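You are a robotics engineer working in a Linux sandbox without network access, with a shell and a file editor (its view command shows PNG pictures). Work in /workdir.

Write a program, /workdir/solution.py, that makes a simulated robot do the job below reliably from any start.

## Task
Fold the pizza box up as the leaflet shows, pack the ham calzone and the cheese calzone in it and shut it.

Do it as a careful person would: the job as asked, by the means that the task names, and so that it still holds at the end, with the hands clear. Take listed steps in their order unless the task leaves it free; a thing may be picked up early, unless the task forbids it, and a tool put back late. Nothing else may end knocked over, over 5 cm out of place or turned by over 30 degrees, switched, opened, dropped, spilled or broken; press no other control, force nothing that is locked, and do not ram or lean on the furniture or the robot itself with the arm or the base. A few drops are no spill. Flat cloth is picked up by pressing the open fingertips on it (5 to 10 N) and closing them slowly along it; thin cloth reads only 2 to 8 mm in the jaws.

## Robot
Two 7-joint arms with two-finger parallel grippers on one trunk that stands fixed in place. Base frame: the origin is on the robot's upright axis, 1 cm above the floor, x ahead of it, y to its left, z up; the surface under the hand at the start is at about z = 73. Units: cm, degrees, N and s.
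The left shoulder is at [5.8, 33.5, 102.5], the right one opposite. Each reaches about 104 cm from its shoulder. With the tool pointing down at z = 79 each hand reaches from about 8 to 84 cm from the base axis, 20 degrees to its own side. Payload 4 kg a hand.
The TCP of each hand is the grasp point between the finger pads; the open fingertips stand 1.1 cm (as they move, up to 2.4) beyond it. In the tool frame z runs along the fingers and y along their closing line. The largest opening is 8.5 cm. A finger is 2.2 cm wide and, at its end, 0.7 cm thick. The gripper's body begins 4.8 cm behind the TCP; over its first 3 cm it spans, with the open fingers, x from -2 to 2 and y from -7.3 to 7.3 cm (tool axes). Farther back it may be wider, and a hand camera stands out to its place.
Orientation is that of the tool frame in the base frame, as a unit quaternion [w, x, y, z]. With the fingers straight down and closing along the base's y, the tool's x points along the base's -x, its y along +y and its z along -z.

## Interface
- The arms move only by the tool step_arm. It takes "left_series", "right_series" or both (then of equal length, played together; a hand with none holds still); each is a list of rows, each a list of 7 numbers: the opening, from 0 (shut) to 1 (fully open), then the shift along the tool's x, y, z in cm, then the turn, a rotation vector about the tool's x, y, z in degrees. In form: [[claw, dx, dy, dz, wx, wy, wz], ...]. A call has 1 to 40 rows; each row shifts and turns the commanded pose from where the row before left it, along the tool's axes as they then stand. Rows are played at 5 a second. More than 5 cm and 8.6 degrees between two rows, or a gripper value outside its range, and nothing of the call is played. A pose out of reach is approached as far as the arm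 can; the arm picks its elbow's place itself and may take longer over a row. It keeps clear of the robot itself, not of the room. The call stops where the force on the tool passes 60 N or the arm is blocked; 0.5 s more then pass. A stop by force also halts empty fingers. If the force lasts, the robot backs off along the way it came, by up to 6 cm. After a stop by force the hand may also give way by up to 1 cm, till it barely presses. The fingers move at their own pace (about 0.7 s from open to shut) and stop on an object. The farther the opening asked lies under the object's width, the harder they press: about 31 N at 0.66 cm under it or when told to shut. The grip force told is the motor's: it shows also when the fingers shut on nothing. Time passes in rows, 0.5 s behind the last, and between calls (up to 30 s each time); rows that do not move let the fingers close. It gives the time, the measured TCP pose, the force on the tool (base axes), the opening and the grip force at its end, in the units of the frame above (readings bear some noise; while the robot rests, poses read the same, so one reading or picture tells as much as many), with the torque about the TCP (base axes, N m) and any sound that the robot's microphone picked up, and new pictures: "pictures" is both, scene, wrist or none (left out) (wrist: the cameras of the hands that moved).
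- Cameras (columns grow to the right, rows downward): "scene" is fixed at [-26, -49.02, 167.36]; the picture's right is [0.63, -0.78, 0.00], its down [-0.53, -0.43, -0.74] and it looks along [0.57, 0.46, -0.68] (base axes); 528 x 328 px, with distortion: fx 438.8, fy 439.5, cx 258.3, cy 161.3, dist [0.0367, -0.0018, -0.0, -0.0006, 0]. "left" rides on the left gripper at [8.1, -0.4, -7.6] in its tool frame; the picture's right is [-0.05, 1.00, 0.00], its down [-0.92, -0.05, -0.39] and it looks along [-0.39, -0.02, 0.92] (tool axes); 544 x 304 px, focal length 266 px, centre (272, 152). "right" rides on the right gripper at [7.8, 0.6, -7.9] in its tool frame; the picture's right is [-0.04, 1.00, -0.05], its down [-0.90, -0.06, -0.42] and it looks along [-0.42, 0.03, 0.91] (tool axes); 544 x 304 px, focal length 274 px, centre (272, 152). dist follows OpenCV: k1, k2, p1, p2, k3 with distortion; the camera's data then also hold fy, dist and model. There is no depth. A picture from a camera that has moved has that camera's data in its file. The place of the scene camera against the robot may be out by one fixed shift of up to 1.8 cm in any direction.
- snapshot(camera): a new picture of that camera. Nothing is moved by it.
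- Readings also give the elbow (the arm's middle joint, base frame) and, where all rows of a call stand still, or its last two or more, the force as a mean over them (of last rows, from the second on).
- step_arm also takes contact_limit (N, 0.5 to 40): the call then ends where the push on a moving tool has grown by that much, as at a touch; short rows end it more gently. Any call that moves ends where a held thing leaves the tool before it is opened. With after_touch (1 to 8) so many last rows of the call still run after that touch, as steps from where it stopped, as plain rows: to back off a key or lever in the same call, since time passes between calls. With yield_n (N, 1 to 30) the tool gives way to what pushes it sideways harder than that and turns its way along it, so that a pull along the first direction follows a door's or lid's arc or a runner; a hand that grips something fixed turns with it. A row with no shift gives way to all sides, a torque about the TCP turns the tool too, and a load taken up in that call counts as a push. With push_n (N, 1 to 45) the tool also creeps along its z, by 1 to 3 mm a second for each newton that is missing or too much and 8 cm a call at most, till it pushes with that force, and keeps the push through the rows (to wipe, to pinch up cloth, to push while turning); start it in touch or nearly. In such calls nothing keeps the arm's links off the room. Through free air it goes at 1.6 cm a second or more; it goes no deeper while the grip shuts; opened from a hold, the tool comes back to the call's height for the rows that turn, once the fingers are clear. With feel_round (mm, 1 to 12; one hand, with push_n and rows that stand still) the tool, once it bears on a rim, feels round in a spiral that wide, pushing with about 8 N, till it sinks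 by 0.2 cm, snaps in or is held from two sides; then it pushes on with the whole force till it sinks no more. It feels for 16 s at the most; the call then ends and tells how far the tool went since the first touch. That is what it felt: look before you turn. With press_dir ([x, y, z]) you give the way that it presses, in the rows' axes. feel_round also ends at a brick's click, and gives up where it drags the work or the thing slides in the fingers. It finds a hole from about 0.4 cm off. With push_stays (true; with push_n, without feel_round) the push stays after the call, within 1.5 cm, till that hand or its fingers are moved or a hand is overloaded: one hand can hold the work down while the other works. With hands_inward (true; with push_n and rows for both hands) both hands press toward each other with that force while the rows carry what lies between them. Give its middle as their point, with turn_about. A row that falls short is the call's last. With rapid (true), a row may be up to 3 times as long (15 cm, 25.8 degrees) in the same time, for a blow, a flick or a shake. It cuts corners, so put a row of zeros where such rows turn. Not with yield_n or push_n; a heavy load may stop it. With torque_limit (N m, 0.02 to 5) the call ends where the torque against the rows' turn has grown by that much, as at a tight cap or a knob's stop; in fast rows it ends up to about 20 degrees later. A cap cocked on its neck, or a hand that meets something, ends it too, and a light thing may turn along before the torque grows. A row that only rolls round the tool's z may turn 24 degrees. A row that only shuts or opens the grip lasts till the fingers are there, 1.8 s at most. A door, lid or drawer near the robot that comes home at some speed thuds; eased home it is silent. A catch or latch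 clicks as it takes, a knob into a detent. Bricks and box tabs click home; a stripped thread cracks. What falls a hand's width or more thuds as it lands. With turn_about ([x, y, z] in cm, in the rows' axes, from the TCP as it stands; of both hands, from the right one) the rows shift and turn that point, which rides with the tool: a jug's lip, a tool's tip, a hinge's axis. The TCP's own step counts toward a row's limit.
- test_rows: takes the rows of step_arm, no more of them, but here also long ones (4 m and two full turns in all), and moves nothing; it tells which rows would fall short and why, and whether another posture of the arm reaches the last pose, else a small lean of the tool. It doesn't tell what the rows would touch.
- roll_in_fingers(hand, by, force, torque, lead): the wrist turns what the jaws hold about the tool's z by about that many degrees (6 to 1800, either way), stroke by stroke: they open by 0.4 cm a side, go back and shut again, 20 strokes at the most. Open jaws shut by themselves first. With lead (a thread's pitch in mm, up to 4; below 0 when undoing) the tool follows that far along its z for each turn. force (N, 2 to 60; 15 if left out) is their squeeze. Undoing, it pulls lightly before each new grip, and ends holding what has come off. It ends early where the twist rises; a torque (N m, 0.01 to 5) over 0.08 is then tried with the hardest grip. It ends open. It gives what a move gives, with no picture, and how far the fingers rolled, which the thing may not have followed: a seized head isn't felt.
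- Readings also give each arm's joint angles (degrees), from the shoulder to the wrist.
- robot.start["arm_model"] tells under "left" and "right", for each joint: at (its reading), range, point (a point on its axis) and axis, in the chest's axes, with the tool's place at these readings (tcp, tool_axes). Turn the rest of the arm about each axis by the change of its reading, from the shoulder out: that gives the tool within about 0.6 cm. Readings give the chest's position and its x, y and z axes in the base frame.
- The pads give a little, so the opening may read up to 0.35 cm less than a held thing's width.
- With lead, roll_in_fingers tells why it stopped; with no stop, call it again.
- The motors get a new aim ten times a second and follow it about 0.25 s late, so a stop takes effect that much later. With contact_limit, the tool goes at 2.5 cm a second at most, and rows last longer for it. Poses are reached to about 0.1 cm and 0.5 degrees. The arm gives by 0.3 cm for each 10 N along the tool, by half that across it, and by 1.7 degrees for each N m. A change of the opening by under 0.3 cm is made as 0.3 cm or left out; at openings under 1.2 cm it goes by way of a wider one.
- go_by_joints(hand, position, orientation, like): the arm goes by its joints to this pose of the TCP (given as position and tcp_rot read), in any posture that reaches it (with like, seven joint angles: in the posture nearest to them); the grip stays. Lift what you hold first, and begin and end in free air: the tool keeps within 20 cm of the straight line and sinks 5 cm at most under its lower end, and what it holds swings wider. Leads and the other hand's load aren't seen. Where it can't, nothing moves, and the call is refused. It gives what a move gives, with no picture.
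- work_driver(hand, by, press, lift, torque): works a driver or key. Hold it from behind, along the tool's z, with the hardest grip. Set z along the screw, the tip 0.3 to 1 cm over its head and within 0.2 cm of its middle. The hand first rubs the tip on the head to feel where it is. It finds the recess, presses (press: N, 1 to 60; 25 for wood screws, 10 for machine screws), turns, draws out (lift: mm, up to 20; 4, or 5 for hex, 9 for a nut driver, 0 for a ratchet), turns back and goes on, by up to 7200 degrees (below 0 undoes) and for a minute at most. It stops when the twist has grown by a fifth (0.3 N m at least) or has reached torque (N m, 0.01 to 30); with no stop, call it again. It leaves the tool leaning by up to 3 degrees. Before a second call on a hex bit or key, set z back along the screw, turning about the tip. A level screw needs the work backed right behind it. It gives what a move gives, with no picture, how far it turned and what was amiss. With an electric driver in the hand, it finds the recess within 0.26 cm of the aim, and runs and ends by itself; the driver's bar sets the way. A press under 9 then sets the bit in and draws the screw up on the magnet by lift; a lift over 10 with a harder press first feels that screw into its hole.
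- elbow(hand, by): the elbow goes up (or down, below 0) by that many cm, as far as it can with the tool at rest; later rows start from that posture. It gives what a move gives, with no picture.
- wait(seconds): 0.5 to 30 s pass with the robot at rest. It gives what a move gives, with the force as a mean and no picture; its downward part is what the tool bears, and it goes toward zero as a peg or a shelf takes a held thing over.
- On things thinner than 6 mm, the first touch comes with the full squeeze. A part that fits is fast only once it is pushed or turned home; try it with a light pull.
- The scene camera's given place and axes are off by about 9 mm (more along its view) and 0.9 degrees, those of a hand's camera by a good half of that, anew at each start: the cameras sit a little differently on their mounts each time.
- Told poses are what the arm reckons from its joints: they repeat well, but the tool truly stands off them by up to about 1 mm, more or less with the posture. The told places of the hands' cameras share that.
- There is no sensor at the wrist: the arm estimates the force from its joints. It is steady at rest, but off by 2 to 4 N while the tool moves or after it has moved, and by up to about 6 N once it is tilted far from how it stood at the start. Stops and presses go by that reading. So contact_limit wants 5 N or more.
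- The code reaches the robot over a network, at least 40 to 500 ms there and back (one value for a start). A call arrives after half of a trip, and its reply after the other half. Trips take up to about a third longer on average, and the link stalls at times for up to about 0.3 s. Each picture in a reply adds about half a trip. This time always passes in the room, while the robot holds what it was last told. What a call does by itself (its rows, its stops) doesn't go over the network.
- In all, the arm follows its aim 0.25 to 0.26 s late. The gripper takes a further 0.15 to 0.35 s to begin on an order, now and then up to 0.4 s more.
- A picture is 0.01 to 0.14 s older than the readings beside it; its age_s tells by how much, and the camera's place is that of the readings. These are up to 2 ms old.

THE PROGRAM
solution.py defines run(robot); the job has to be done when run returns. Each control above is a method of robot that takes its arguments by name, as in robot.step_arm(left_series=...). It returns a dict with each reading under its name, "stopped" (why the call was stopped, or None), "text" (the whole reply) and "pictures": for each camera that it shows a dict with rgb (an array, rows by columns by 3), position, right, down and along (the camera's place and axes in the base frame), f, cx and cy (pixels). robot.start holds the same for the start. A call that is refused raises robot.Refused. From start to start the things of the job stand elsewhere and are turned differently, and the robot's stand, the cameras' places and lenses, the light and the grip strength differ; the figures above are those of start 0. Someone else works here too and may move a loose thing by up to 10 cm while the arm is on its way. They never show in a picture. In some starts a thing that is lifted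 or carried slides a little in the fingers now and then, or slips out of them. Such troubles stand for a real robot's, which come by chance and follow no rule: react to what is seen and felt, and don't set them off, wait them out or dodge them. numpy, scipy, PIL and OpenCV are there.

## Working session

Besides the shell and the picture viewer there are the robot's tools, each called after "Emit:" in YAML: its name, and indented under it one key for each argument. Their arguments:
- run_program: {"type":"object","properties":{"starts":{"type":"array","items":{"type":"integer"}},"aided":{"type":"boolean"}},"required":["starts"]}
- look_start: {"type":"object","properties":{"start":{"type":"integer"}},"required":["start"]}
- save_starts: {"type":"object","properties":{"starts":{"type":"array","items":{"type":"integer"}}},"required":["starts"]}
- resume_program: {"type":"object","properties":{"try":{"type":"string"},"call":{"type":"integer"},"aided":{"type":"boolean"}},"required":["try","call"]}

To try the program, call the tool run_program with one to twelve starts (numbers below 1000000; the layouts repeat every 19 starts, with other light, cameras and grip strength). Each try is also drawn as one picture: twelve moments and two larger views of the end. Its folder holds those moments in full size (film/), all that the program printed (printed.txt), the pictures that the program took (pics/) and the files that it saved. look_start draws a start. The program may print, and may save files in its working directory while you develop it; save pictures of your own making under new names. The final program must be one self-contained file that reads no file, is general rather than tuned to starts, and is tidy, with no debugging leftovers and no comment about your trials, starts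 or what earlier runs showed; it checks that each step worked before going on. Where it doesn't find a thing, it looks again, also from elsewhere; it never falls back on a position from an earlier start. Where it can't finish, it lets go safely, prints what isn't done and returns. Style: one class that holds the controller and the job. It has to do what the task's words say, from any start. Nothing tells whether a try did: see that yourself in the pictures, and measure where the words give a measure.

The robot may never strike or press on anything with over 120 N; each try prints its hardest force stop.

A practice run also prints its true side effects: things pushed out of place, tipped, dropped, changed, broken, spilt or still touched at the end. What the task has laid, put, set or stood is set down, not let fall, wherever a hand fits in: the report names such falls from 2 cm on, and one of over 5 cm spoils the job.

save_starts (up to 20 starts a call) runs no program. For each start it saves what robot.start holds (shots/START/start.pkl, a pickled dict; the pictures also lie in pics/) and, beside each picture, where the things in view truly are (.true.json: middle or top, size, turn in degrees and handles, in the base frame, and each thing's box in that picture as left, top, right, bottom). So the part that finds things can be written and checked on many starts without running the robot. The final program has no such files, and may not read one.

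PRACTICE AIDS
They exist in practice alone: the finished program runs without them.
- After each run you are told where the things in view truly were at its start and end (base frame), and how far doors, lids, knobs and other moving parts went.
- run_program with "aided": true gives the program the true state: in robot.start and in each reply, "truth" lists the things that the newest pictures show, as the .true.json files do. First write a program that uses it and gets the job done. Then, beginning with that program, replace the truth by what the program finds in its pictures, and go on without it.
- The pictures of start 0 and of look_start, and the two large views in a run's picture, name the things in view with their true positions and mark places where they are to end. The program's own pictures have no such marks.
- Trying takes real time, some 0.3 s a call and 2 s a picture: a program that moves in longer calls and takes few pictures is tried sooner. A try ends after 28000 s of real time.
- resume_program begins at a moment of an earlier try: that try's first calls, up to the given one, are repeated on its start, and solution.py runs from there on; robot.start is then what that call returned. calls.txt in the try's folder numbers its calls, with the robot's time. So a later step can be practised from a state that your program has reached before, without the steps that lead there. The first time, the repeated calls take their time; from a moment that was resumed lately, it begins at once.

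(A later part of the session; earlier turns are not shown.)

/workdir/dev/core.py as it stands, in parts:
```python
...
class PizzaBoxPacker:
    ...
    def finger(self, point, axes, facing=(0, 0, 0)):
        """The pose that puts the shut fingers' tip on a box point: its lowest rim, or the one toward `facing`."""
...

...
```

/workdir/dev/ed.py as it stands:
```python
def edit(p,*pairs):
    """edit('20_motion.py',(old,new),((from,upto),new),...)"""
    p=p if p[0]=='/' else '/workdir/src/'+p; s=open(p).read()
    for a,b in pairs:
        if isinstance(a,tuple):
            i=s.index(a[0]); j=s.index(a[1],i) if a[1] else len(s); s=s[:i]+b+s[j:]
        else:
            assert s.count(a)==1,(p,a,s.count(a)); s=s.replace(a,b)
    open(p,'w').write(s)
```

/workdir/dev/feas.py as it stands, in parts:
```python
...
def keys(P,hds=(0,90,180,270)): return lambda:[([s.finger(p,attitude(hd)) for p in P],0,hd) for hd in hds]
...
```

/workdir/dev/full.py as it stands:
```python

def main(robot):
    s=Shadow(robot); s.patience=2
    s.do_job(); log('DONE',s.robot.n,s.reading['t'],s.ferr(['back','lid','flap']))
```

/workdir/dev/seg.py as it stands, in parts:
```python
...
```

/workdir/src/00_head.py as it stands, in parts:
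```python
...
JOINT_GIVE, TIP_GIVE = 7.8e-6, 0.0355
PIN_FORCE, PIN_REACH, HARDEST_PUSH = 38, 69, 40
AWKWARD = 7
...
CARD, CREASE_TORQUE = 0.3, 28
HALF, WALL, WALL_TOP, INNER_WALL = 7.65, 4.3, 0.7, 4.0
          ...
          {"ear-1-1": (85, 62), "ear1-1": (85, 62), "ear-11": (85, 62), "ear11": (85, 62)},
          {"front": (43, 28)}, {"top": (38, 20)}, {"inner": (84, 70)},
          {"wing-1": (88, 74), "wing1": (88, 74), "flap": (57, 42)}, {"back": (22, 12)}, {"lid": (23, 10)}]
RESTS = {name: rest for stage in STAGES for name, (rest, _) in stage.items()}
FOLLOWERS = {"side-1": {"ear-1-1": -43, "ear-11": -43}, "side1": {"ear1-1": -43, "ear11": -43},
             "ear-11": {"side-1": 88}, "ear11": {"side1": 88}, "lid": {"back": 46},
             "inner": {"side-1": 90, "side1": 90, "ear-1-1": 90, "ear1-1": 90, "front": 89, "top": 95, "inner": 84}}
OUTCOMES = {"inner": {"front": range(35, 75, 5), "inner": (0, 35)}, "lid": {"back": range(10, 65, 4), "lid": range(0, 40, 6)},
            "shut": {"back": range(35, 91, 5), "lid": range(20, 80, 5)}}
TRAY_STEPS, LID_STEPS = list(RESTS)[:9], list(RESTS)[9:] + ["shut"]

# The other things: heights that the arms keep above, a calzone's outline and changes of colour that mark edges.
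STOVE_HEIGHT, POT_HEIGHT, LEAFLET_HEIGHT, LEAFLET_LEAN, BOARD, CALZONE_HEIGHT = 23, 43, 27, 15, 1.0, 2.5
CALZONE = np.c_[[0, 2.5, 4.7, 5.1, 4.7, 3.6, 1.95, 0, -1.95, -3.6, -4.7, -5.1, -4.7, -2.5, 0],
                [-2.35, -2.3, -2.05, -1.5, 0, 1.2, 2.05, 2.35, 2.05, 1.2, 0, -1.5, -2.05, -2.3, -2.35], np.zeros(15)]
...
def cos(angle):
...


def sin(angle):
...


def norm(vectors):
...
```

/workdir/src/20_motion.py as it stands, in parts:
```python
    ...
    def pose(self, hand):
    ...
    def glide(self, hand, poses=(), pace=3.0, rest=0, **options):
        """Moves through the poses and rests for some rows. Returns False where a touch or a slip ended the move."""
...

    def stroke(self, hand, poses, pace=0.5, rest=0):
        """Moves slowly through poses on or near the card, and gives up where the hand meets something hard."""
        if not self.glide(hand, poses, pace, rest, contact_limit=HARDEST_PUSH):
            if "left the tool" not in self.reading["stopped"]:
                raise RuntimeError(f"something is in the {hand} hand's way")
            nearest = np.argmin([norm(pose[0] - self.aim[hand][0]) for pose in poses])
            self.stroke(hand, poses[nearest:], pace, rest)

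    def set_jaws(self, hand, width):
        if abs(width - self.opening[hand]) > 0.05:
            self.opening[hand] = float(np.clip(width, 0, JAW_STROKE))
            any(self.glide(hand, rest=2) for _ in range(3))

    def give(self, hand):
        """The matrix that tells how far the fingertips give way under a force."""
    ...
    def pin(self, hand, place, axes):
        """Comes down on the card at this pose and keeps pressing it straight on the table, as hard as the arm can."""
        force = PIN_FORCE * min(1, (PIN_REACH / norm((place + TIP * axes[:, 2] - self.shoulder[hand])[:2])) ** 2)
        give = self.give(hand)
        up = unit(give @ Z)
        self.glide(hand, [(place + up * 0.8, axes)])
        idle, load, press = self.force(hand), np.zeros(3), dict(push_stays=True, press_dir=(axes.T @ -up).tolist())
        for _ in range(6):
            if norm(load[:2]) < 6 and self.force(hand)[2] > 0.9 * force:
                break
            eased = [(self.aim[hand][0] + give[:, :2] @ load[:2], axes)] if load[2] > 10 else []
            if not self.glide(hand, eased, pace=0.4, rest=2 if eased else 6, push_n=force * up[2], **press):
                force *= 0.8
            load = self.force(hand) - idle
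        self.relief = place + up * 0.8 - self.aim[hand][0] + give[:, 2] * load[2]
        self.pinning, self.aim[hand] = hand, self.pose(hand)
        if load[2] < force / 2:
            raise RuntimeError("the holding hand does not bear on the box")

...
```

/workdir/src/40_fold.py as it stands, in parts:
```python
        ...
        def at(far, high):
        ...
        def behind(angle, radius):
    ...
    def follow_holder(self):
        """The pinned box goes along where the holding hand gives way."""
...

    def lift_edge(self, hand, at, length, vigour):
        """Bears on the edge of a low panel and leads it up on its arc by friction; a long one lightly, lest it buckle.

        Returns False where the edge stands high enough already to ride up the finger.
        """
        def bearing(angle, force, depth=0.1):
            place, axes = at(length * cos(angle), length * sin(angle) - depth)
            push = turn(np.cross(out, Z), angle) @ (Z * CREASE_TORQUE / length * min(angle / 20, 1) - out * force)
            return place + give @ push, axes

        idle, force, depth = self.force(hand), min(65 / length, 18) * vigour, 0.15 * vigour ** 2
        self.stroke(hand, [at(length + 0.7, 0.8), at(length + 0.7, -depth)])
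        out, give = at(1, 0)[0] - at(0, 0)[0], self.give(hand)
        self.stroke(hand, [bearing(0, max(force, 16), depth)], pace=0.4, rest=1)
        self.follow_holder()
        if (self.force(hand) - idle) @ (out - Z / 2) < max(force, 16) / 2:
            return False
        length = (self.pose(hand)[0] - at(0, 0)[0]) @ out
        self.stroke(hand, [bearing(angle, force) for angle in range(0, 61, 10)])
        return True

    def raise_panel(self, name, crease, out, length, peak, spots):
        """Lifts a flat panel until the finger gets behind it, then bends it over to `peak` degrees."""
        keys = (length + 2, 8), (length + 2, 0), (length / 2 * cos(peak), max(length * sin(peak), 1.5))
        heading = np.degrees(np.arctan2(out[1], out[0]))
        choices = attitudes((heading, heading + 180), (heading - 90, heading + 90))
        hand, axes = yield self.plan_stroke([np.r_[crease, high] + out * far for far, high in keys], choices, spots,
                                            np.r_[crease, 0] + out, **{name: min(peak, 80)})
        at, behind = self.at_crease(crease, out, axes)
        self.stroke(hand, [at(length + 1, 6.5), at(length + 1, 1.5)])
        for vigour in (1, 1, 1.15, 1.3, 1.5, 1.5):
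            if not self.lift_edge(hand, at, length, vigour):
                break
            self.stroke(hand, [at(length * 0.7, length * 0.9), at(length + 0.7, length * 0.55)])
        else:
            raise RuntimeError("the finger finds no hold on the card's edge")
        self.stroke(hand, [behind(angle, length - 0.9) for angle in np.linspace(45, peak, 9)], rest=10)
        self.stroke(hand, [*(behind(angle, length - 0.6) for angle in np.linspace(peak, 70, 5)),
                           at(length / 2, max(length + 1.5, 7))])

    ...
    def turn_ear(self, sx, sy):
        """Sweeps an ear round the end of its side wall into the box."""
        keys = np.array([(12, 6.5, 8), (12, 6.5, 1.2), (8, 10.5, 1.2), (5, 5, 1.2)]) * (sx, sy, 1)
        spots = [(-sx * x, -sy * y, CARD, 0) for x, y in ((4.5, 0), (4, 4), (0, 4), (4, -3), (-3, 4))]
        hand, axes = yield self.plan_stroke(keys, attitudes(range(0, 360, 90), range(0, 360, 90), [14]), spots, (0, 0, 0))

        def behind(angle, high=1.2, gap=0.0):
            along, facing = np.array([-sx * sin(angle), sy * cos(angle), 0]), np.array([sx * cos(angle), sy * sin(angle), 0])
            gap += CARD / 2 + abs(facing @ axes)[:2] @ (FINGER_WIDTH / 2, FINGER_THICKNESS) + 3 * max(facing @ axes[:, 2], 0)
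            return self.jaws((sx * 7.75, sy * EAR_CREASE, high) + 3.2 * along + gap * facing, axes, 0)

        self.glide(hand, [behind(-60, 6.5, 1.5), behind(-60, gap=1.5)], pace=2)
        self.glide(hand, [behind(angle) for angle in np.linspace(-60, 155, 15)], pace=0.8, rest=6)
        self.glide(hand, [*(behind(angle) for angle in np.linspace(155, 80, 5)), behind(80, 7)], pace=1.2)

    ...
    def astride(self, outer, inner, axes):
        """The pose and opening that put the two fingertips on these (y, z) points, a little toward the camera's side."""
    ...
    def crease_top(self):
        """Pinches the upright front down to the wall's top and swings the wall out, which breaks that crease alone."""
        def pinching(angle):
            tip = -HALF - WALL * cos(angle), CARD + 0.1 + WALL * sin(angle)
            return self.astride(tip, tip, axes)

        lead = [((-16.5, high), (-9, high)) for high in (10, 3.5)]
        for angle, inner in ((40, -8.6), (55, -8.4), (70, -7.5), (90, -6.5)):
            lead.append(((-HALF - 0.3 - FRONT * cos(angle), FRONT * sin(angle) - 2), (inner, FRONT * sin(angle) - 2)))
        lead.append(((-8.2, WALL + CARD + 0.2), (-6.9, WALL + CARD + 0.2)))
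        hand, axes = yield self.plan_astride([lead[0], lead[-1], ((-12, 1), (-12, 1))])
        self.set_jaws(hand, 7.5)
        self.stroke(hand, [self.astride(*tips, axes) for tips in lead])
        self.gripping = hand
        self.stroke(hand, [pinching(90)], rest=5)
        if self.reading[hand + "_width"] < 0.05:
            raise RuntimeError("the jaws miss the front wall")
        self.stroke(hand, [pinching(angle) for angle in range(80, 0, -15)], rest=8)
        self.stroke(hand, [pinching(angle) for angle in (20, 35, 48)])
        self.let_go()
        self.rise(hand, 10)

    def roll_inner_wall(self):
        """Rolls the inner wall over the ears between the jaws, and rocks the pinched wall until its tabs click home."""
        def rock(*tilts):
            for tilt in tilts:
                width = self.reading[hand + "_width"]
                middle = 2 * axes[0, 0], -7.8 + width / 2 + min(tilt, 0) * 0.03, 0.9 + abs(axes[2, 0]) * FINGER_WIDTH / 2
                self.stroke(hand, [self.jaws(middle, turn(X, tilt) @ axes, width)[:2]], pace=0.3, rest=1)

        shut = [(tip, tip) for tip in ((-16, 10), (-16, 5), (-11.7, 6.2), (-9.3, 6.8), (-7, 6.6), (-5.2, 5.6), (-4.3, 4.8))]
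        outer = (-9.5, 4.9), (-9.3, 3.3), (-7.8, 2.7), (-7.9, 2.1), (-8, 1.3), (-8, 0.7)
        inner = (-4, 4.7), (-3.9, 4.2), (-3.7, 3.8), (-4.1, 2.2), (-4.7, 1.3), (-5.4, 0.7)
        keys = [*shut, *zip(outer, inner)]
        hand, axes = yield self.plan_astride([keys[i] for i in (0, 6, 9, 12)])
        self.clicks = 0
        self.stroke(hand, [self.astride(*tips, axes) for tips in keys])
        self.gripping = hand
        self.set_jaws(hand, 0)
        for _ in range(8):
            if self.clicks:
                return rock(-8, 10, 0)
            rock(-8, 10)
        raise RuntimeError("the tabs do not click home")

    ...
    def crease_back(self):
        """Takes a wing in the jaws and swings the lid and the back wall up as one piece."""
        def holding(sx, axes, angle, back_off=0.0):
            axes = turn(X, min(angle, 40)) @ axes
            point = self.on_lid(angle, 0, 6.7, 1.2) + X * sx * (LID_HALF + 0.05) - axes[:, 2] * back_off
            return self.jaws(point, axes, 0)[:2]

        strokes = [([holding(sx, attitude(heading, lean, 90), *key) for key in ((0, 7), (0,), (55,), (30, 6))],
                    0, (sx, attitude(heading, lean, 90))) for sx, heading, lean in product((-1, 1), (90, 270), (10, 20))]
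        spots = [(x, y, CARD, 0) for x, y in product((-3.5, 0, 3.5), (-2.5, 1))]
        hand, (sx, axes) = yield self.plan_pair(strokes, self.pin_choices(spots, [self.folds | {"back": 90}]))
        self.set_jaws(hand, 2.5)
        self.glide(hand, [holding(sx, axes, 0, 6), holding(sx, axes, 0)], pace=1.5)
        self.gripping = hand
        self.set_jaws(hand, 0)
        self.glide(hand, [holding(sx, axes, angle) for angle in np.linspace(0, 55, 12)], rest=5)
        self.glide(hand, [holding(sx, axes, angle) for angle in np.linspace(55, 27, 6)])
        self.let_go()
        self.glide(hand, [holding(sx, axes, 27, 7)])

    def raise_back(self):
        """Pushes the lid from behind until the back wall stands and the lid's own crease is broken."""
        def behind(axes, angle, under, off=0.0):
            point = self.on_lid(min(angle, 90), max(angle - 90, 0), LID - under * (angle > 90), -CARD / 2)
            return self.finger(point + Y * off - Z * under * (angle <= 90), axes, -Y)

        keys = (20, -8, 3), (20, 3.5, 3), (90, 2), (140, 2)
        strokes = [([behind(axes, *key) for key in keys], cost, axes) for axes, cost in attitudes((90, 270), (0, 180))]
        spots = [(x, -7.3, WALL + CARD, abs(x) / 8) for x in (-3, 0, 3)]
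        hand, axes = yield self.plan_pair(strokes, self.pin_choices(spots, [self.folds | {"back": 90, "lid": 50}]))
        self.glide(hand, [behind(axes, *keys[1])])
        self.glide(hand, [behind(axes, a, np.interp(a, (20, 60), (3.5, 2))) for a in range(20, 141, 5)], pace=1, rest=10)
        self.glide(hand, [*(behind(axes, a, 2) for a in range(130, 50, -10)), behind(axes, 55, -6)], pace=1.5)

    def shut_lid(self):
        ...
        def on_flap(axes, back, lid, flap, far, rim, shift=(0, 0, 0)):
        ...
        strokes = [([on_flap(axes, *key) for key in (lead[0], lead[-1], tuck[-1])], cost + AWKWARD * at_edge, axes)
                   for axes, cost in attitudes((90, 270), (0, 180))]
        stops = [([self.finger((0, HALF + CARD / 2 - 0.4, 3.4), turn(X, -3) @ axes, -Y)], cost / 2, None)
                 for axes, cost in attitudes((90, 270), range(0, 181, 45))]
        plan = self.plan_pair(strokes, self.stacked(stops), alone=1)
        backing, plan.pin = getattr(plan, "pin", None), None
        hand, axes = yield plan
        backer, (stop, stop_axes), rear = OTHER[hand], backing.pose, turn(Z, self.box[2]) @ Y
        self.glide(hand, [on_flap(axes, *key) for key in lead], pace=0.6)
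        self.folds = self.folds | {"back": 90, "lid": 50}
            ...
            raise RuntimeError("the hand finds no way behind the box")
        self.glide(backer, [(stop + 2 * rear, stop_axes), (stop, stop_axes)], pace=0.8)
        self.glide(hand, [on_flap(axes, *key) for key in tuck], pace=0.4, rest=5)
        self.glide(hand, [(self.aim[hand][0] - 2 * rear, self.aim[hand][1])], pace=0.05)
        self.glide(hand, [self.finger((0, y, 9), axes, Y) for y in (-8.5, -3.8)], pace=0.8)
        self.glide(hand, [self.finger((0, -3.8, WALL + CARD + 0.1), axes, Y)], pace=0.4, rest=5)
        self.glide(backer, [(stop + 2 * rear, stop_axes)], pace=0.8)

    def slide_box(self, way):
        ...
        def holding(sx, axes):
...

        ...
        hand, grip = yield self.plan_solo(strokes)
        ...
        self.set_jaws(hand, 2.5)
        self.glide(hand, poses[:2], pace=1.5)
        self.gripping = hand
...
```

```bash
cd /workdir; python3 dev/seg.py 071_start41 119 400 | grep -v "snap\|go_b" | cut -c1-105
```

```text
120 wait # LS=79 RS=77 LFE=82 RFE=85 LBE=86 RBE=86 piz[55.8 29.3 73.9 -25. 0.] ham[76.3 6.2 75.9 -60. 0.]
120 raise_panel front r c3.8 lean 14 26
 track 122 0.97 moved[-0.2 -0. -0.3] err[-0.1 -0.1 -0.6]
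123 l[0.6 2.5 1.6] F[-1 1 0]
124 l[0.4 2.5 0.6] F[-3 0 38]
 track 127 0.91 moved[-0. -0.2 0.8] err[-0.1 -0.3 0.2]
128 r[0.6 -18.8 6.7] F[-3 1 2]
129 r[0.6 -18.8 1.8] F[-2 2 3]
130 r[0.5 -18.5 1.] F[0 -1 2]
131 r[0.6 -18.4 0.2] F[0 1 2]
132 r[0.5 -17.5 0.2] F[-2 -13 3]
133 r[0.5 -17.6 0.2] F[-3 -9 3]
134 r[0.5 -17.4 1.6] F[-1 -7 0] # FW=5 WT=4 IW=4
135 r[0.5 -17. 3.1] F[0 -6 1] # FW=11 WT=9 IW=8
136 r[0.5 -16.3 4.5] F[-3 -6 2] # FW=16 WT=13 IW=12
137 r[0.5 -15. 5.9] F[-1 -1 2] # FW=2 WT=-2 IW=-1
138 r[0.5 -14. 6.8] F[0 1 0]
139 r[0.4 -12.8 7.5] F[-1 1 0]
140 r[0.6 -15. 8.3] F[-1 0 0]
141 r[0.6 -18.5 5.1] F[-3 2 3]
142 r[0.6 -18.5 1.] F[0 0 1]
143 r[0.6 -18.3 0.2] F[0 0 4]
144 r[0.5 -17.6 0.2] F[0 -15 3]
145 r[0.5 -17.6 0.2] F[0 -11 5]
146 r[0.5 -17.4 1.6] F[-2 -8 1] # FW=8 WT=2 IW=2
147 r[0.5 -16.9 3.2] F[-2 -8 3] # FW=12 WT=9 IW=8
148 r[0.5 -16.2 4.6] F[-1 -7 4] # FW=18 WT=13 IW=12
149 r[0.6 -15.3 5.8] F[-1 -7 2] # FW=26 WT=15 IW=14
150 r[0.6 -14.2 6.8] F[0 -7 4] # FW=35 WT=17
151 r[0.6 -12.9 7.6] F[0 -4 2] # FW=48 IW=11
152 r[0.6 -15. 8.4] F[-2 1 1] # FW=19 WT=3 IW=0
153 r[0.6 -18.5 5.1] F[-2 2 1]
154 r[0.5 -18.4 0.9] F[0 1 2]
155 r[0.6 -18.3 0.2] F[0 -1 6]
156 r[0.5 -17. 0.3] F[0 -9 5]
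157 r[0.5 -17.1 0.2] F[-3 -12 7]
158 r[0.5 -16.4 1.6] F[-3 -5 1] # FW=27 WT=6
159 r[0.5 -15.9 3.1] F[-3 -1 -1] # FW=32 IW=2
160 r[0.5 -15.3 4.3] F[0 -3 0] # FW=37 WT=7
161 r[0.5 -14.6 5.3] F[0 -2 1] # FW=42 IW=4
162 r[0.5 -13.6 6.3] F[1 -2 1] # FW=48 WT=10
163 r[0.5 -12.5 7.] F[-1 -2 2] # FW=56 IW=6
164 r[0.6 -15. 8.2] F[-1 0 1] # FW=24 WT=4 IW=1
165 r[0.6 -18.4 5.1] F[-2 2 2]
166 r[0.6 -18.4 0.8] F[-1 0 2]
167 r[0.6 -18.3 0.2] F[-1 -1 9]
168 r[0.6 -17.2 0.3] F[-1 -12 8]
169 r[0.6 -17.2 0.3] F[-2 -15 9] # WT=6
170 r[0.6 -16.4 1.7] F[0 1 2] # FW=31 WT=8 IW=4
171 r[0.5 -15.9 3.2] F[-2 -2 0] # FW=33 WT=5 IW=2
172 r[0.5 -15.4 4.3] F[-2 1 0] # FW=38
173 r[0.5 -14.6 5.4] F[-1 -2 -1] # FW=44 WT=7
174 r[0.5 -13.7 6.4] F[-1 -3 -1] # FW=50 IW=4
175 r[0.5 -12.5 7.] F[-2 -1 2] # FW=57 WT=10
176 r[0.6 -14.9 8.3] F[-2 2 -1] # FW=26 WT=4 IW=1
177 r[0.6 -18.4 5.1] F[-2 3 1]
178 r[0.7 -18.3 0.9] F[0 -1 0]
179 r[0.7 -18.3 0.2] F[-1 -5 10]
180 r[0.7 -17. 0.3] F[-1 -13 7]
181 r[0.6 -16.3 0.2] F[-1 -4 2] # FW=31 WT=7 IW=3
182 r[0.5 -16.1 1.7] F[-1 1 -1] # FW=35
183 r[0.5 -15.7 3.] F[0 -1 -1]
184 r[0.5 -15.2 4.3] F[-1 -1 -3] # FW=40
185 r[0.5 -14.4 5.3] F[0 -1 0] # FW=45
186 r[0.5 -13.5 6.1] F[0 -3 1] # FW=52
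187 r[0.5 -12.4 6.8] F[-1 -2 1] # FW=58 WT=9 IW=5
188 r[0.6 -14.9 8.3] F[-1 2 -2] # FW=28 WT=4 IW=1
189 r[0.6 -18.4 5.] F[-1 2 3]
190 r[0.6 -18.3 0.8] F[0 1 3]
191 r[0.6 -18.3 0.2] F[-2 -3 8]
192 r[0.5 -16.5 0.2] F[0 -3 5] # FW=32
193 r[0.6 -14.5 5.9] F[-2 -1 0] # FW=46 WT=6 IW=3
194 r[0.6 -13.8 6.4] F[0 -1 2] # FW=50
195 r[0.6 -13.2 6.8] F[-2 -2 -1] # FW=54
196 r[0.5 -12.6 7.3] F[-2 0 2] # FW=58 WT=9 IW=4
197 r[0.6 -11.9 7.6] F[-2 -3 0] # FW=62
198 r[0.6 -11.1 7.9] F[-2 -2 0] # LFE=84 FW=68
199 r[0.6 -10.4 8.1] F[0 -2 2] # FW=72
200 r[0.6 -9.6 8.2] F[-2 -3 0] # LFE=86 FW=78
201 r[0.6 -8.7 8.3] F[-2 -1 2] # RFE=88 FW=83
202 r[0.6 -8.7 8.5] F[0 -2 0] # LFE=88
203 r[0.6 -9.4 8.6] F[0 2 1] # FW=79
204 r[0.6 -10.2 8.4] F[1 1 2] # LFE=86 RFE=85 FW=74
205 r[0.6 -10.8 8.3] F[1 1 3] # FW=70
206 r[0.6 -11.5 8.] F[-2 1 0] # LFE=83 FW=66
207 r[0.7 -13. 10.6] F[-1 3 1] # FW=45 WT=4 IW=1
208 l[0.3 2.5 1.7] F[0 0 1]
209 l[0.3 2.6 7.9] F[1 1 0]
 inspect 212 0.87 err[-0. 0.1 -0.] LS=88/79 RS=88/77 FW=46/45
212 crease_top r c3.0 lean 12 14
 track 214 1.00 moved[-0.2 -0.1 0.2] err[-0.1 -0.1 0.2]
215 l[0.6 3.5 1.3] F[-1 1 2]
216 l[0.4 3.5 0.4] F[-2 -1 37]
 track 219 0.90 moved[0.4 -0.1 -0.6] err[0.3 -0. -0.4]
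220 r[-2.2 -12.7 10.2] F[-2 1 2] w7.48 g0
221 r[-2. -12.7 10.3] F[-1 -1 0] w7.48 g0
222 r[-1.9 -12.8 3.7] F[-1 2 3] w7.48 g0
223 r[-1.9 -11.7 4.] F[-1 -1 0] w6.28 g0 # LFE=86
224 r[-1.9 -10.8 5.6] F[0 0 1] w4.72 g0 # LFE=82 FW=52
225 r[-1.8 -9.3 6.6] F[-2 0 0] w3.52 g0 # FW=65
226 r[-1.9 -7.3 7.2] F[0 -2 2] w1.51 g1 # LFE=88 RFE=88 FW=84 WT=7 IW=3
227 r[-1.9 -7.6 4.9] F[0 -1 4] w1.24 g1 # WT=6 IW=2
228 r[-1.8 -7.7 4.9] F[2 -1 3] w0.32 g20 # FW=89 WT=3 IW=-2
229 r[-1.8 -8.4 4.9] F[0 2 3] w0.32 g21 # FW=80 WT=8 IW=2
230 r[-1.8 -9.4 4.6] F[0 2 4] w0.32 g20 # LFE=83 RFE=85 FW=66 WT=16 IW=8
231 r[-1.8 -10.3 4.1] F[1 3 6] w0.32 g20 # FW=54 WT=26 IW=10
232 r[-1.8 -11.1 3.2] F[0 2 5] w0.32 g21 # FW=38 WT=42
233 r[-1.8 -11.7 2.4] F[0 -1 9] w0.32 g21 # FW=24 WT=56
234 r[-1.8 -12. 1.1] F[-1 1 5] w0.32 g20 # FW=6 WT=75
235 r[-1.8 -11.7 2.1] F[2 -2 2] w0.32 g20 # FW=20 WT=63 IW=7
236 r[-1.8 -11.2 3.1] F[1 -1 1] w0.32 g21 # FW=35 WT=51 IW=4
237 r[-1.8 -10.6 3.8] F[3 -2 -1] w0.32 g20 # FW=47 WT=41 IW=2
238 r[-1.9 -10.5 3.8] F[-1 -1 1] w2.48 g0 # FW=39
239 r[-1.7 -10.6 9.9] F[-2 0 -1] w2.48 g0 # FW=31 WT=39
240 l[-0.1 3.4 1.3] F[-2 1 0]
241 r[-1.7 -10.5 10.] F[-2 -1 1]
242 l[-0.1 3.5 8.] F[-1 0 -1]
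 inspect 245 0.86 err[0. 0. -0.] LS=88/79 RS=88/77 FW=46/31 WT=33/39
248 slide_box [50.5 20.6 5.1] l c0.3 lean 0
 track 250 0.67 moved[0.2 -0.2 1.1] err[0.3 -0.1 1.1]
251 l[7.6 0. 8.1] F[0 0 0] w2.48 g0
252 l[7.8 0. 1.2] F[-1 2 1] w2.48 g0
253 l[7.8 0. 1.2] F[-2 1 2] w0.29 g20 # RS=90 piz[56.2 29. 73.9 -24. 0.]
254 l[5.2 -6.3 1.2] F[0 2 1] w0.29 g20 # LFE=82 FW=29 piz[50.7 20.5 73.9 5. 0.]
255 l[7.8 0.1 1.2] F[1 2 1] w2.48 g0 # RS=86
256 l[7.8 0.1 8.] F[-1 2 0] w2.48 g0
257 l[7.8 0.1 8.] F[-1 2 1]
 inspect 259 0.76 err[-0. 0.1 -0.3] LS=88/79 FW=46/29
259 roll_inner_wall r c1.8 lean 0 26
 track 261 0.98 moved[-0.1 -0.2 0.1] err[-0.2 -0.1 -0.1]
262 l[-0.3 3.6 1.5] F[0 1 1]
263 l[-0.4 3.7 0.5] F[1 0 36]
 track 267 0.97 moved[0.4 0.1 -0.7] err[0.2 -0. -0.8]
268 r[-2. -16. 10.] F[-1 2 0]
269 r[-2. -16. 5.] F[-2 0 2]
270 r[-2. -11.7 6.2] F[-2 -1 2] # FW=47 WT=46
271 r[-2. -9.3 6.8] F[-1 -1 1] # FW=64 WT=49
272 r[-2. -7. 6.5] F[0 -3 3] # LFE=87 RFE=88 FW=78 WT=54
273 r[-2. -5.2 5.6] F[0 -4 4] # LS=82 LFE=103 RFE=96 FW=91 WT=63 IW=8
274 r[-1.9 -4.3 5.] F[-1 -3 6] # LS=86 RFE=98 WT=74 IW=12
275 r[-1.9 -6.7 4.9] F[-1 3 5] w5.59 g1 # LS=88 RS=88 LFE=92 RFE=92 FW=88 WT=83 IW=9
276 r[-2. -6.6 3.8] F[1 2 4] w5.59 g1 # WT=88
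277 r[-2. -5.8 3.3] F[-2 1 3] w4.28 g0 # LS=90 RS=90 FW=90 WT=93
278 r[-1.9 -5.9 2.5] F[-1 2 4] w4.0 g2 # WT=98 IW=22
279 r[-1.9 -6.2 1.7] F[-1 4 5] w3.29 g2 # IW=40 STOP stopped in row 2 (right hand): the held thing left
280 r[-1.9 -6.3 1.5] F[-2 2 8] w3.24 g1 # LFE=91 IW=43
281 r[-1.9 -6.6 0.9] F[-1 3 5] w2.68 g1 # RFE=90 IW=56
282 r[-1.9 -6.8 0.9] F[-3 -2 4] w2.08 g25 # WT=85 IW=77
283 r[-1.9 -7.3 1.] F[-3 -4 5] w1.6 g23 # WT=68 IW=105
284 r[-1.9 -7.1 0.9] F[0 3 3] w1.4 g25 # WT=71 IW=108
285 r[-2. -7.5 0.8] F[-2 -2 5] w1.27 g25 # WT=81 IW=99 {'heard': 'click, click'}
286 r[-2. -7.1 0.8] F[1 3 2] w1.4 g24
287 r[-2. -7.5 0.8] F[-2 -4 2] w1.27 g25
288 r[-2. -7.1 0.7] F[4 5 -2] w1.44 g24
289 r[-2. -7.3 0.8] F[0 -1 0] w0.96 g25
290 r[-2. -7.1 0.9] F[-2 1 2] w2.52 g0 # IW=97
291 r[-2. -7.1 8.] F[-1 2 0] w2.52 g0
292 l[-0.9 3.6 1.4] F[0 1 1]
293 r[-2. -7.1 7.9] F[-1 1 2]
294 l[-1. 3.6 8.] F[1 1 1]
 inspect 297 0.74 err[0. 0.1 -0.1] WT=95/82 IW=84/97
== end call 297 box[50.7 20.6 5.] LS=89 RS=89 LFE=90 RFE=90 LBE=86 RBE=86 FW=89 WT=82 IW=97
```

```bash
cd /workdir/dev && cat > /tmp/e2.py <<'EOF'
from ed import edit
edit('00_head.py',
 ('PIN_FORCE, PIN_REACH, HARDEST_PUSH = 38, 69, 40','PIN_FORCE, PIN_REACH = 38, 69'),
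 (('FOLLOWERS =','TRAY_STEPS'),'''FOLLOWERS = {"side-1": {"ear-1-1": -43, "ear-11": -43}, "side1": {"ear1-1": -43, "ear11": -43},
             "ear-11": {"side-1": 84}, "ear11": {"side1": 84}, "top": {"front": 32}, "lid": {"back": 46},
             "inner": {"side-1": 90, "side1": 90, "ear-1-1": 90, "ear1-1": 90, "front": 90, "top": 90}}
OUTCOMES = {"side-1": {"side-1": range(0, 96, 3), "ear-1-1": (0, -43), "ear-11": (0, -43)},
            "side1": {"side1": range(0, 96, 3), "ear1-1": (0, -43), "ear11": (0, -43)},
            "top": {"front": range(15, 60, 4), "top": range(0, 60, 6)},
            "inner": {"front": range(25, 75, 5), "top": (35, 50), "inner": (0, 35)},
            "lid": {"back": range(10, 65, 4), "lid": range(0, 40, 6)},
            "shut": {"back": range(35, 91, 5), "lid": range(20, 80, 5)}}
'''),
 ('{"inner": (84, 70)}','{"inner": (90, 70)}'))
edit('20_motion.py',
 (('    def stroke(self','    def set_jaws'),'''    def stroke(self, hand, poses, pace=0.5, rest=0, limit=40):
        """Moves slowly through poses on the card, and gives up where the push grows by `limit`."""
        if not self.glide(hand, poses, pace, rest, contact_limit=limit):
            if "left the tool" not in self.reading["stopped"]:
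                raise RuntimeError(f"something is in the {hand} hand's way")
            if self.opening[hand] > 0:
                self.opening[hand] = self.reading[hand + "_width"]
            nearest = np.argmin([norm(pose[0] - self.aim[hand][0]) for pose in poses])
            self.stroke(hand, poses[nearest:], pace, rest, limit)

    def descend(self, hand, *poses):
        """Comes down through poses that ought to be free."""
        self.stroke(hand, poses, limit=12)

'''),
 ('self.glide(hand, [(place + up * 0.8, axes)])','self.descend(hand, (place + up * 0.8, axes))'))
edit('40_fold.py',
 (('    def lift_edge(self','        def bearing'),'''    def lift_edge(self, hand, at, length):
        """Bears on a flat panel's edge and leads it up by friction, time and again, until the finger gets below it.

        A long panel is pushed only lightly on the way up, lest it buckle at its other creases.
        """
'''),
 (('        idle, force, depth = ','    def raise_panel'),'''        out, give, flat = at(1, 0)[0] - at(0, 0)[0], self.give(hand), 0
        for vigour in (1, 1, 1.15, 1.3, 1.5, 1.5):
            idle, force, depth = self.force(hand), min(480 / length ** 2, 18) * vigour, 0.22 * vigour ** 2
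            self.stroke(hand, [at(length + 0.7, 0.8), at(length + 0.7, -depth), bearing(length, 0, max(force, 16), depth)], rest=1)
            self.follow_holder()
            reach = (self.pose(hand)[0] - at(0, 0)[0]) @ out
            if (self.force(hand) - idle) @ (out - Z / 2) < 5:
                return
            self.stroke(hand, [bearing(reach, angle, force) for angle in range(0, 41 if reach < flat - 0.25 else 61, 10)])
            if reach < flat - 0.25:
                return
            flat = max(flat, reach)
            self.stroke(hand, [at(length * 0.7, length * 0.9), at(length + 0.7, length * 0.55)])
        raise RuntimeError("the finger finds no hold on the card's edge")

'''),
 ('''def bearing(angle, force, depth=0.1):
            place, axes = at(length * cos(angle), length * sin(angle) - depth)''','''def bearing(radius, angle, force, depth=0.1):
            place, axes = at(radius * cos(angle), radius * sin(angle) - depth)'''),
 (('        self.stroke(hand, [at(length + 1, 6.5)','        self.stroke(hand, [behind(angle, length - 0.9)'),'''        self.descend(hand, at(length + 1, 6.5), at(length + 1, 1.5))
        self.lift_edge(hand, at, length)
'''),
 ('self.glide(hand, [behind(-60, 6.5, 1.5), behind(-60, gap=1.5)], pace=2)','self.descend(hand, behind(-60, 6.5, 1.5), behind(-60, gap=1.5))'),
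 ('''        self.stroke(hand, [self.astride(*tips, axes) for tips in lead])''','''        self.descend(hand, *(self.astride(*tips, axes) for tips in lead))'''),
 ('''        self.stroke(hand, [self.astride(*tips, axes) for tips in keys])''','''        self.stroke(hand, [self.astride(*tips, axes) for tips in keys], limit=25)'''),
 ('CARD + 0.1 + WALL * sin(angle)','CARD + (WALL - 0.15) * sin(angle)'),
 ('self.glide(hand, [holding(sx, axes, 0, 6), holding(sx, axes, 0)], pace=1.5)','self.descend(hand, holding(sx, axes, 0, 6), holding(sx, axes, 0))'),
 ('self.glide(hand, [behind(axes, *keys[1])])','self.descend(hand, behind(axes, *keys[1]))'),
 ('self.glide(hand, poses[:2], pace=1.5)','self.descend(hand, *poses[:2])'),
 ('''        self.glide(hand, [on_flap(axes, *key) for key in lead], pace=0.6)''','''        self.stroke(hand, [on_flap(axes, *key) for key in lead], limit=20)'''),
 ('''        self.glide(backer, [(stop + 2 * rear, stop_axes), (stop, stop_axes)], pace=0.8)
        self.glide(hand, [on_flap(axes, *key) for key in tuck], pace=0.4, rest=5)''','''        self.descend(backer, (stop + 2 * rear, stop_axes), (stop, stop_axes))
        self.stroke(hand, [on_flap(axes, *key) for key in tuck], pace=0.4, rest=5, limit=30)'''),
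 ('self.glide(hand, [self.finger((0, -3.8, WALL + CARD + 0.1), axes, Y)], pace=0.4, rest=5)','self.stroke(hand, [self.finger((0, -3.8, WALL + CARD + 0.1), axes, Y)], pace=0.4, rest=5, limit=30)'))
EOF
PYTHONPATH=. python3 /tmp/e2.py; cd ..; sed -n '1,/def survey/p' src/70_job.py; python3 dev/mk.py dev/full.py
```

```text
    # ---- Packing ----

    @staticmethod
    def rim_of(place, yaw):
        return place + CALZONE @ turn(Z, -yaw)

    def carry_poses(self, calzone, berth, grip, spin, high):
        """The calzone's places and yaws on its way into the box, and the poses of the hand that holds it."""
        start, goal = calzone.place, self.to_base(berth + Z * 0.1)
        level = max(self.table + high, start[2] + 4.5)
        aloft = [(np.r_[(start + (goal - start) * part)[:2], level], part) for part in np.linspace(0, 1, 7)]
        way = [(place, calzone.yaw + spin * part) for place, part in
               [(start + Z * 9, 0), (start, 0), *aloft, (goal + Z * 4, 1), (goal, 1)]]
        tips = (grip[0, 2], 0, 0.2 + abs(grip[2, :2]) @ (FINGER_WIDTH / 2, 2.4))
        return way, [self.jaws(self.to_box(place + turn(Z, yaw) @ tips), turn(Z, yaw - self.box[2]) @ grip, 4.5)[:2]
                     for place, yaw in way]

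    def plan_carry(self, calzone, berth, others):
        """Plans a grip across the calzone and a way into the box that touches neither card nor other food."""
        food = np.reshape([self.rim_of(other.place, other.yaw) for other in others], (-1, 3))
        card, strokes = self.to_base(self.card_points(self.folds)), []
        for heading, lean, tilt, yaw, high in product((0, 180), (0, -15, 15, -28, 28, -38, 38), (0, -8, 8), (90, 270), (5.7, 22)):
            spin = (self.box[2] + yaw - calzone.yaw + 180) % 360 - 180
            tag = turn(X, tilt) @ attitude(heading, lean), spin, high
            way, poses = self.carry_poses(calzone, berth, *tag)
            balls = np.array([place + HAND_BALLS[:, :3] @ axes.T for place, axes in poses])
            swept = np.vstack([self.rim_of(*each) for each in way[2:-2]])
            if min(self.gap(balls, np.vstack([card, food + Z * 2]), 0.6, first=2).min(), norm(swept[:, None] - card).min() - 1) > 0:
                strokes.append((poses, (lean / 20) ** 2 + abs(tilt) / 4 + abs(spin) / 120 + high / 4, tag))
        plan = self.plan_solo(strokes)
        fingers = calzone.place + np.outer((-3.4, 3.4), turn(Z, calzone.yaw) @ Y)
        plan.cost += 10 * max(0, 2 - norm(fingers[:, None] - food).min(initial=9))
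        plan.calzone, plan.berth = calzone, berth
        return plan

    def plan_packing(self):
        """Prefers the nearer calzone and the farther berth, so that neither calzone passes over the other."""
        def rank(plan):
            start = self.to_box(plan.calzone.place)
            return plan.cost + norm(start) / 2 - norm(start - plan.berth) / 4

        return min((self.plan_carry(calzone, berth, [other for other in self.packed + self.loose if other is not calzone])
                    for calzone, berth in product(self.loose, self.berths or BERTHS)), key=rank)

    def take_softly(self, hand, place, axes):
        """Feels for what the calzone lies on, and grips it just above that with the least squeeze that holds it."""
        self.glide(hand, [(place + Z * 3, axes)], pace=1.5)
        if not self.glide(hand, [(place + Z * 0.3, axes)], pace=0.3, contact_limit=5):
            raise RuntimeError("the fingers do not fit round a calzone")
        self.glide(hand, [(place - Z * 1.8, axes)], pace=0.08, contact_limit=5)
        self.glide(hand, [(self.aim[hand][0] + Z * (0.4 - abs(axes[2, 1])), axes)], pace=0.3)
        self.gripping = hand
        for width in np.arange(4.5, 3.7, -0.12):
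            self.set_jaws(hand, 5.1)
            self.set_jaws(hand, width)
            if self.reading[hand + "_finger_force"] > 2:
                return

    def pack_one(self, plan):
        self.take_places(plan)
        hand, calzone, (grip, spin, high) = plan.hand, plan.calzone, plan.tag
        self.set_jaws(hand, 6.1)
        view, perched = self.view(hand), calzone.place[2] > self.table + PERCHED
        near = self.find_perched(view, calzone.place) if perched else self.find_calzones(view, calzone.place, 2.5)
        if not near or cos(near[0].yaw - calzone.yaw) < 0.96:
            raise RuntimeError("a calzone is not where it was")
        spin += (calzone.yaw - near[0].yaw + 180) % 360 - 180
        _, grasp, *way = self.carry_poses(near[0], plan.berth, grip, spin, high)[1]
        self.take_softly(hand, *grasp)
        while not self.glide(hand, way, pace=1, rest=1):
            self.glide(hand, rest=3)
            if self.reading[hand + "_finger_force"] < 0.7:
                self.slipped_at = self.pose(hand)[0] - Z * 4
                raise RuntimeError("a calzone slipped from the fingers")
            way = way[np.argmin([norm(place - self.pose(hand)[0]) for place, _ in way]):]
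        self.let_go()
        self.glide(hand, [(way[-1][0] + Z * 4, way[-1][1])], pace=1)

    def loose_calzones(self, wanted):
        """Looks where food fell or lay, and then all over the table, for calzones outside the box."""
        if self.slipped_at is not None:
            perched = self.find_perched(self.look(HANDS, self.slipped_at, 28), self.slipped_at)
            if perched:
                return perched
            self.slipped_at = None
        for headings in (None, (0, 180), (90, 270)):
            if headings:
                self.find_food([self.look(HANDS, self.table_middle, 52, headings)])
            found = []
            for patch in self.patches:
                view = self.look(HANDS, patch, 34)
                self.find_food([view])
                for calzone in self.find_calzones(view, patch, 16):
                    calzone.place[2] -= BOARD * (self.distance(calzone.place, "board") > 0)
                    outside = abs(self.to_box(calzone.place)[:2]).max() > HALF and self.on_table(calzone.place)
                    if outside and all(norm(calzone.place - other.place) > 4 for other in found):
                        found.append(calzone)
            if len(found) >= wanted or found and headings:
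                return sorted(found, key=lambda calzone: -calzone.score)[:wanted]
        raise RuntimeError("a calzone cannot be found")

    def pack(self):
        """Brings each calzone to a berth in the box; one that has fallen across both berths is laid anew first."""
        trouble = "they do not come to lie in the box"
        for _ in range(12):
            self.packed = self.find_calzones(self.inspect(), self.to_base(Z * CARD), 6)
            if len(self.packed) > 1:
                return
            rims = [self.to_box(self.rim_of(each.place, each.yaw)) for each in self.packed]
            self.berths = [berth for berth in BERTHS if all((rim[:, 0] * np.sign(berth[0])).max() < 0.1 for rim in rims)]
            try:
                self.loose = self.loose_calzones(2 - len(self.packed)) if self.berths else self.packed
                if not (self.berths and self.make_reachable(["pack"], ["shut"])):
                    self.pack_one(self.plan_packing())
            except RuntimeError as error:
                trouble = self.note(error)
        raise RuntimeError(f"the calzones are not packed: {trouble}")

    # ---- The job ----

    def survey(self, pictures):
```

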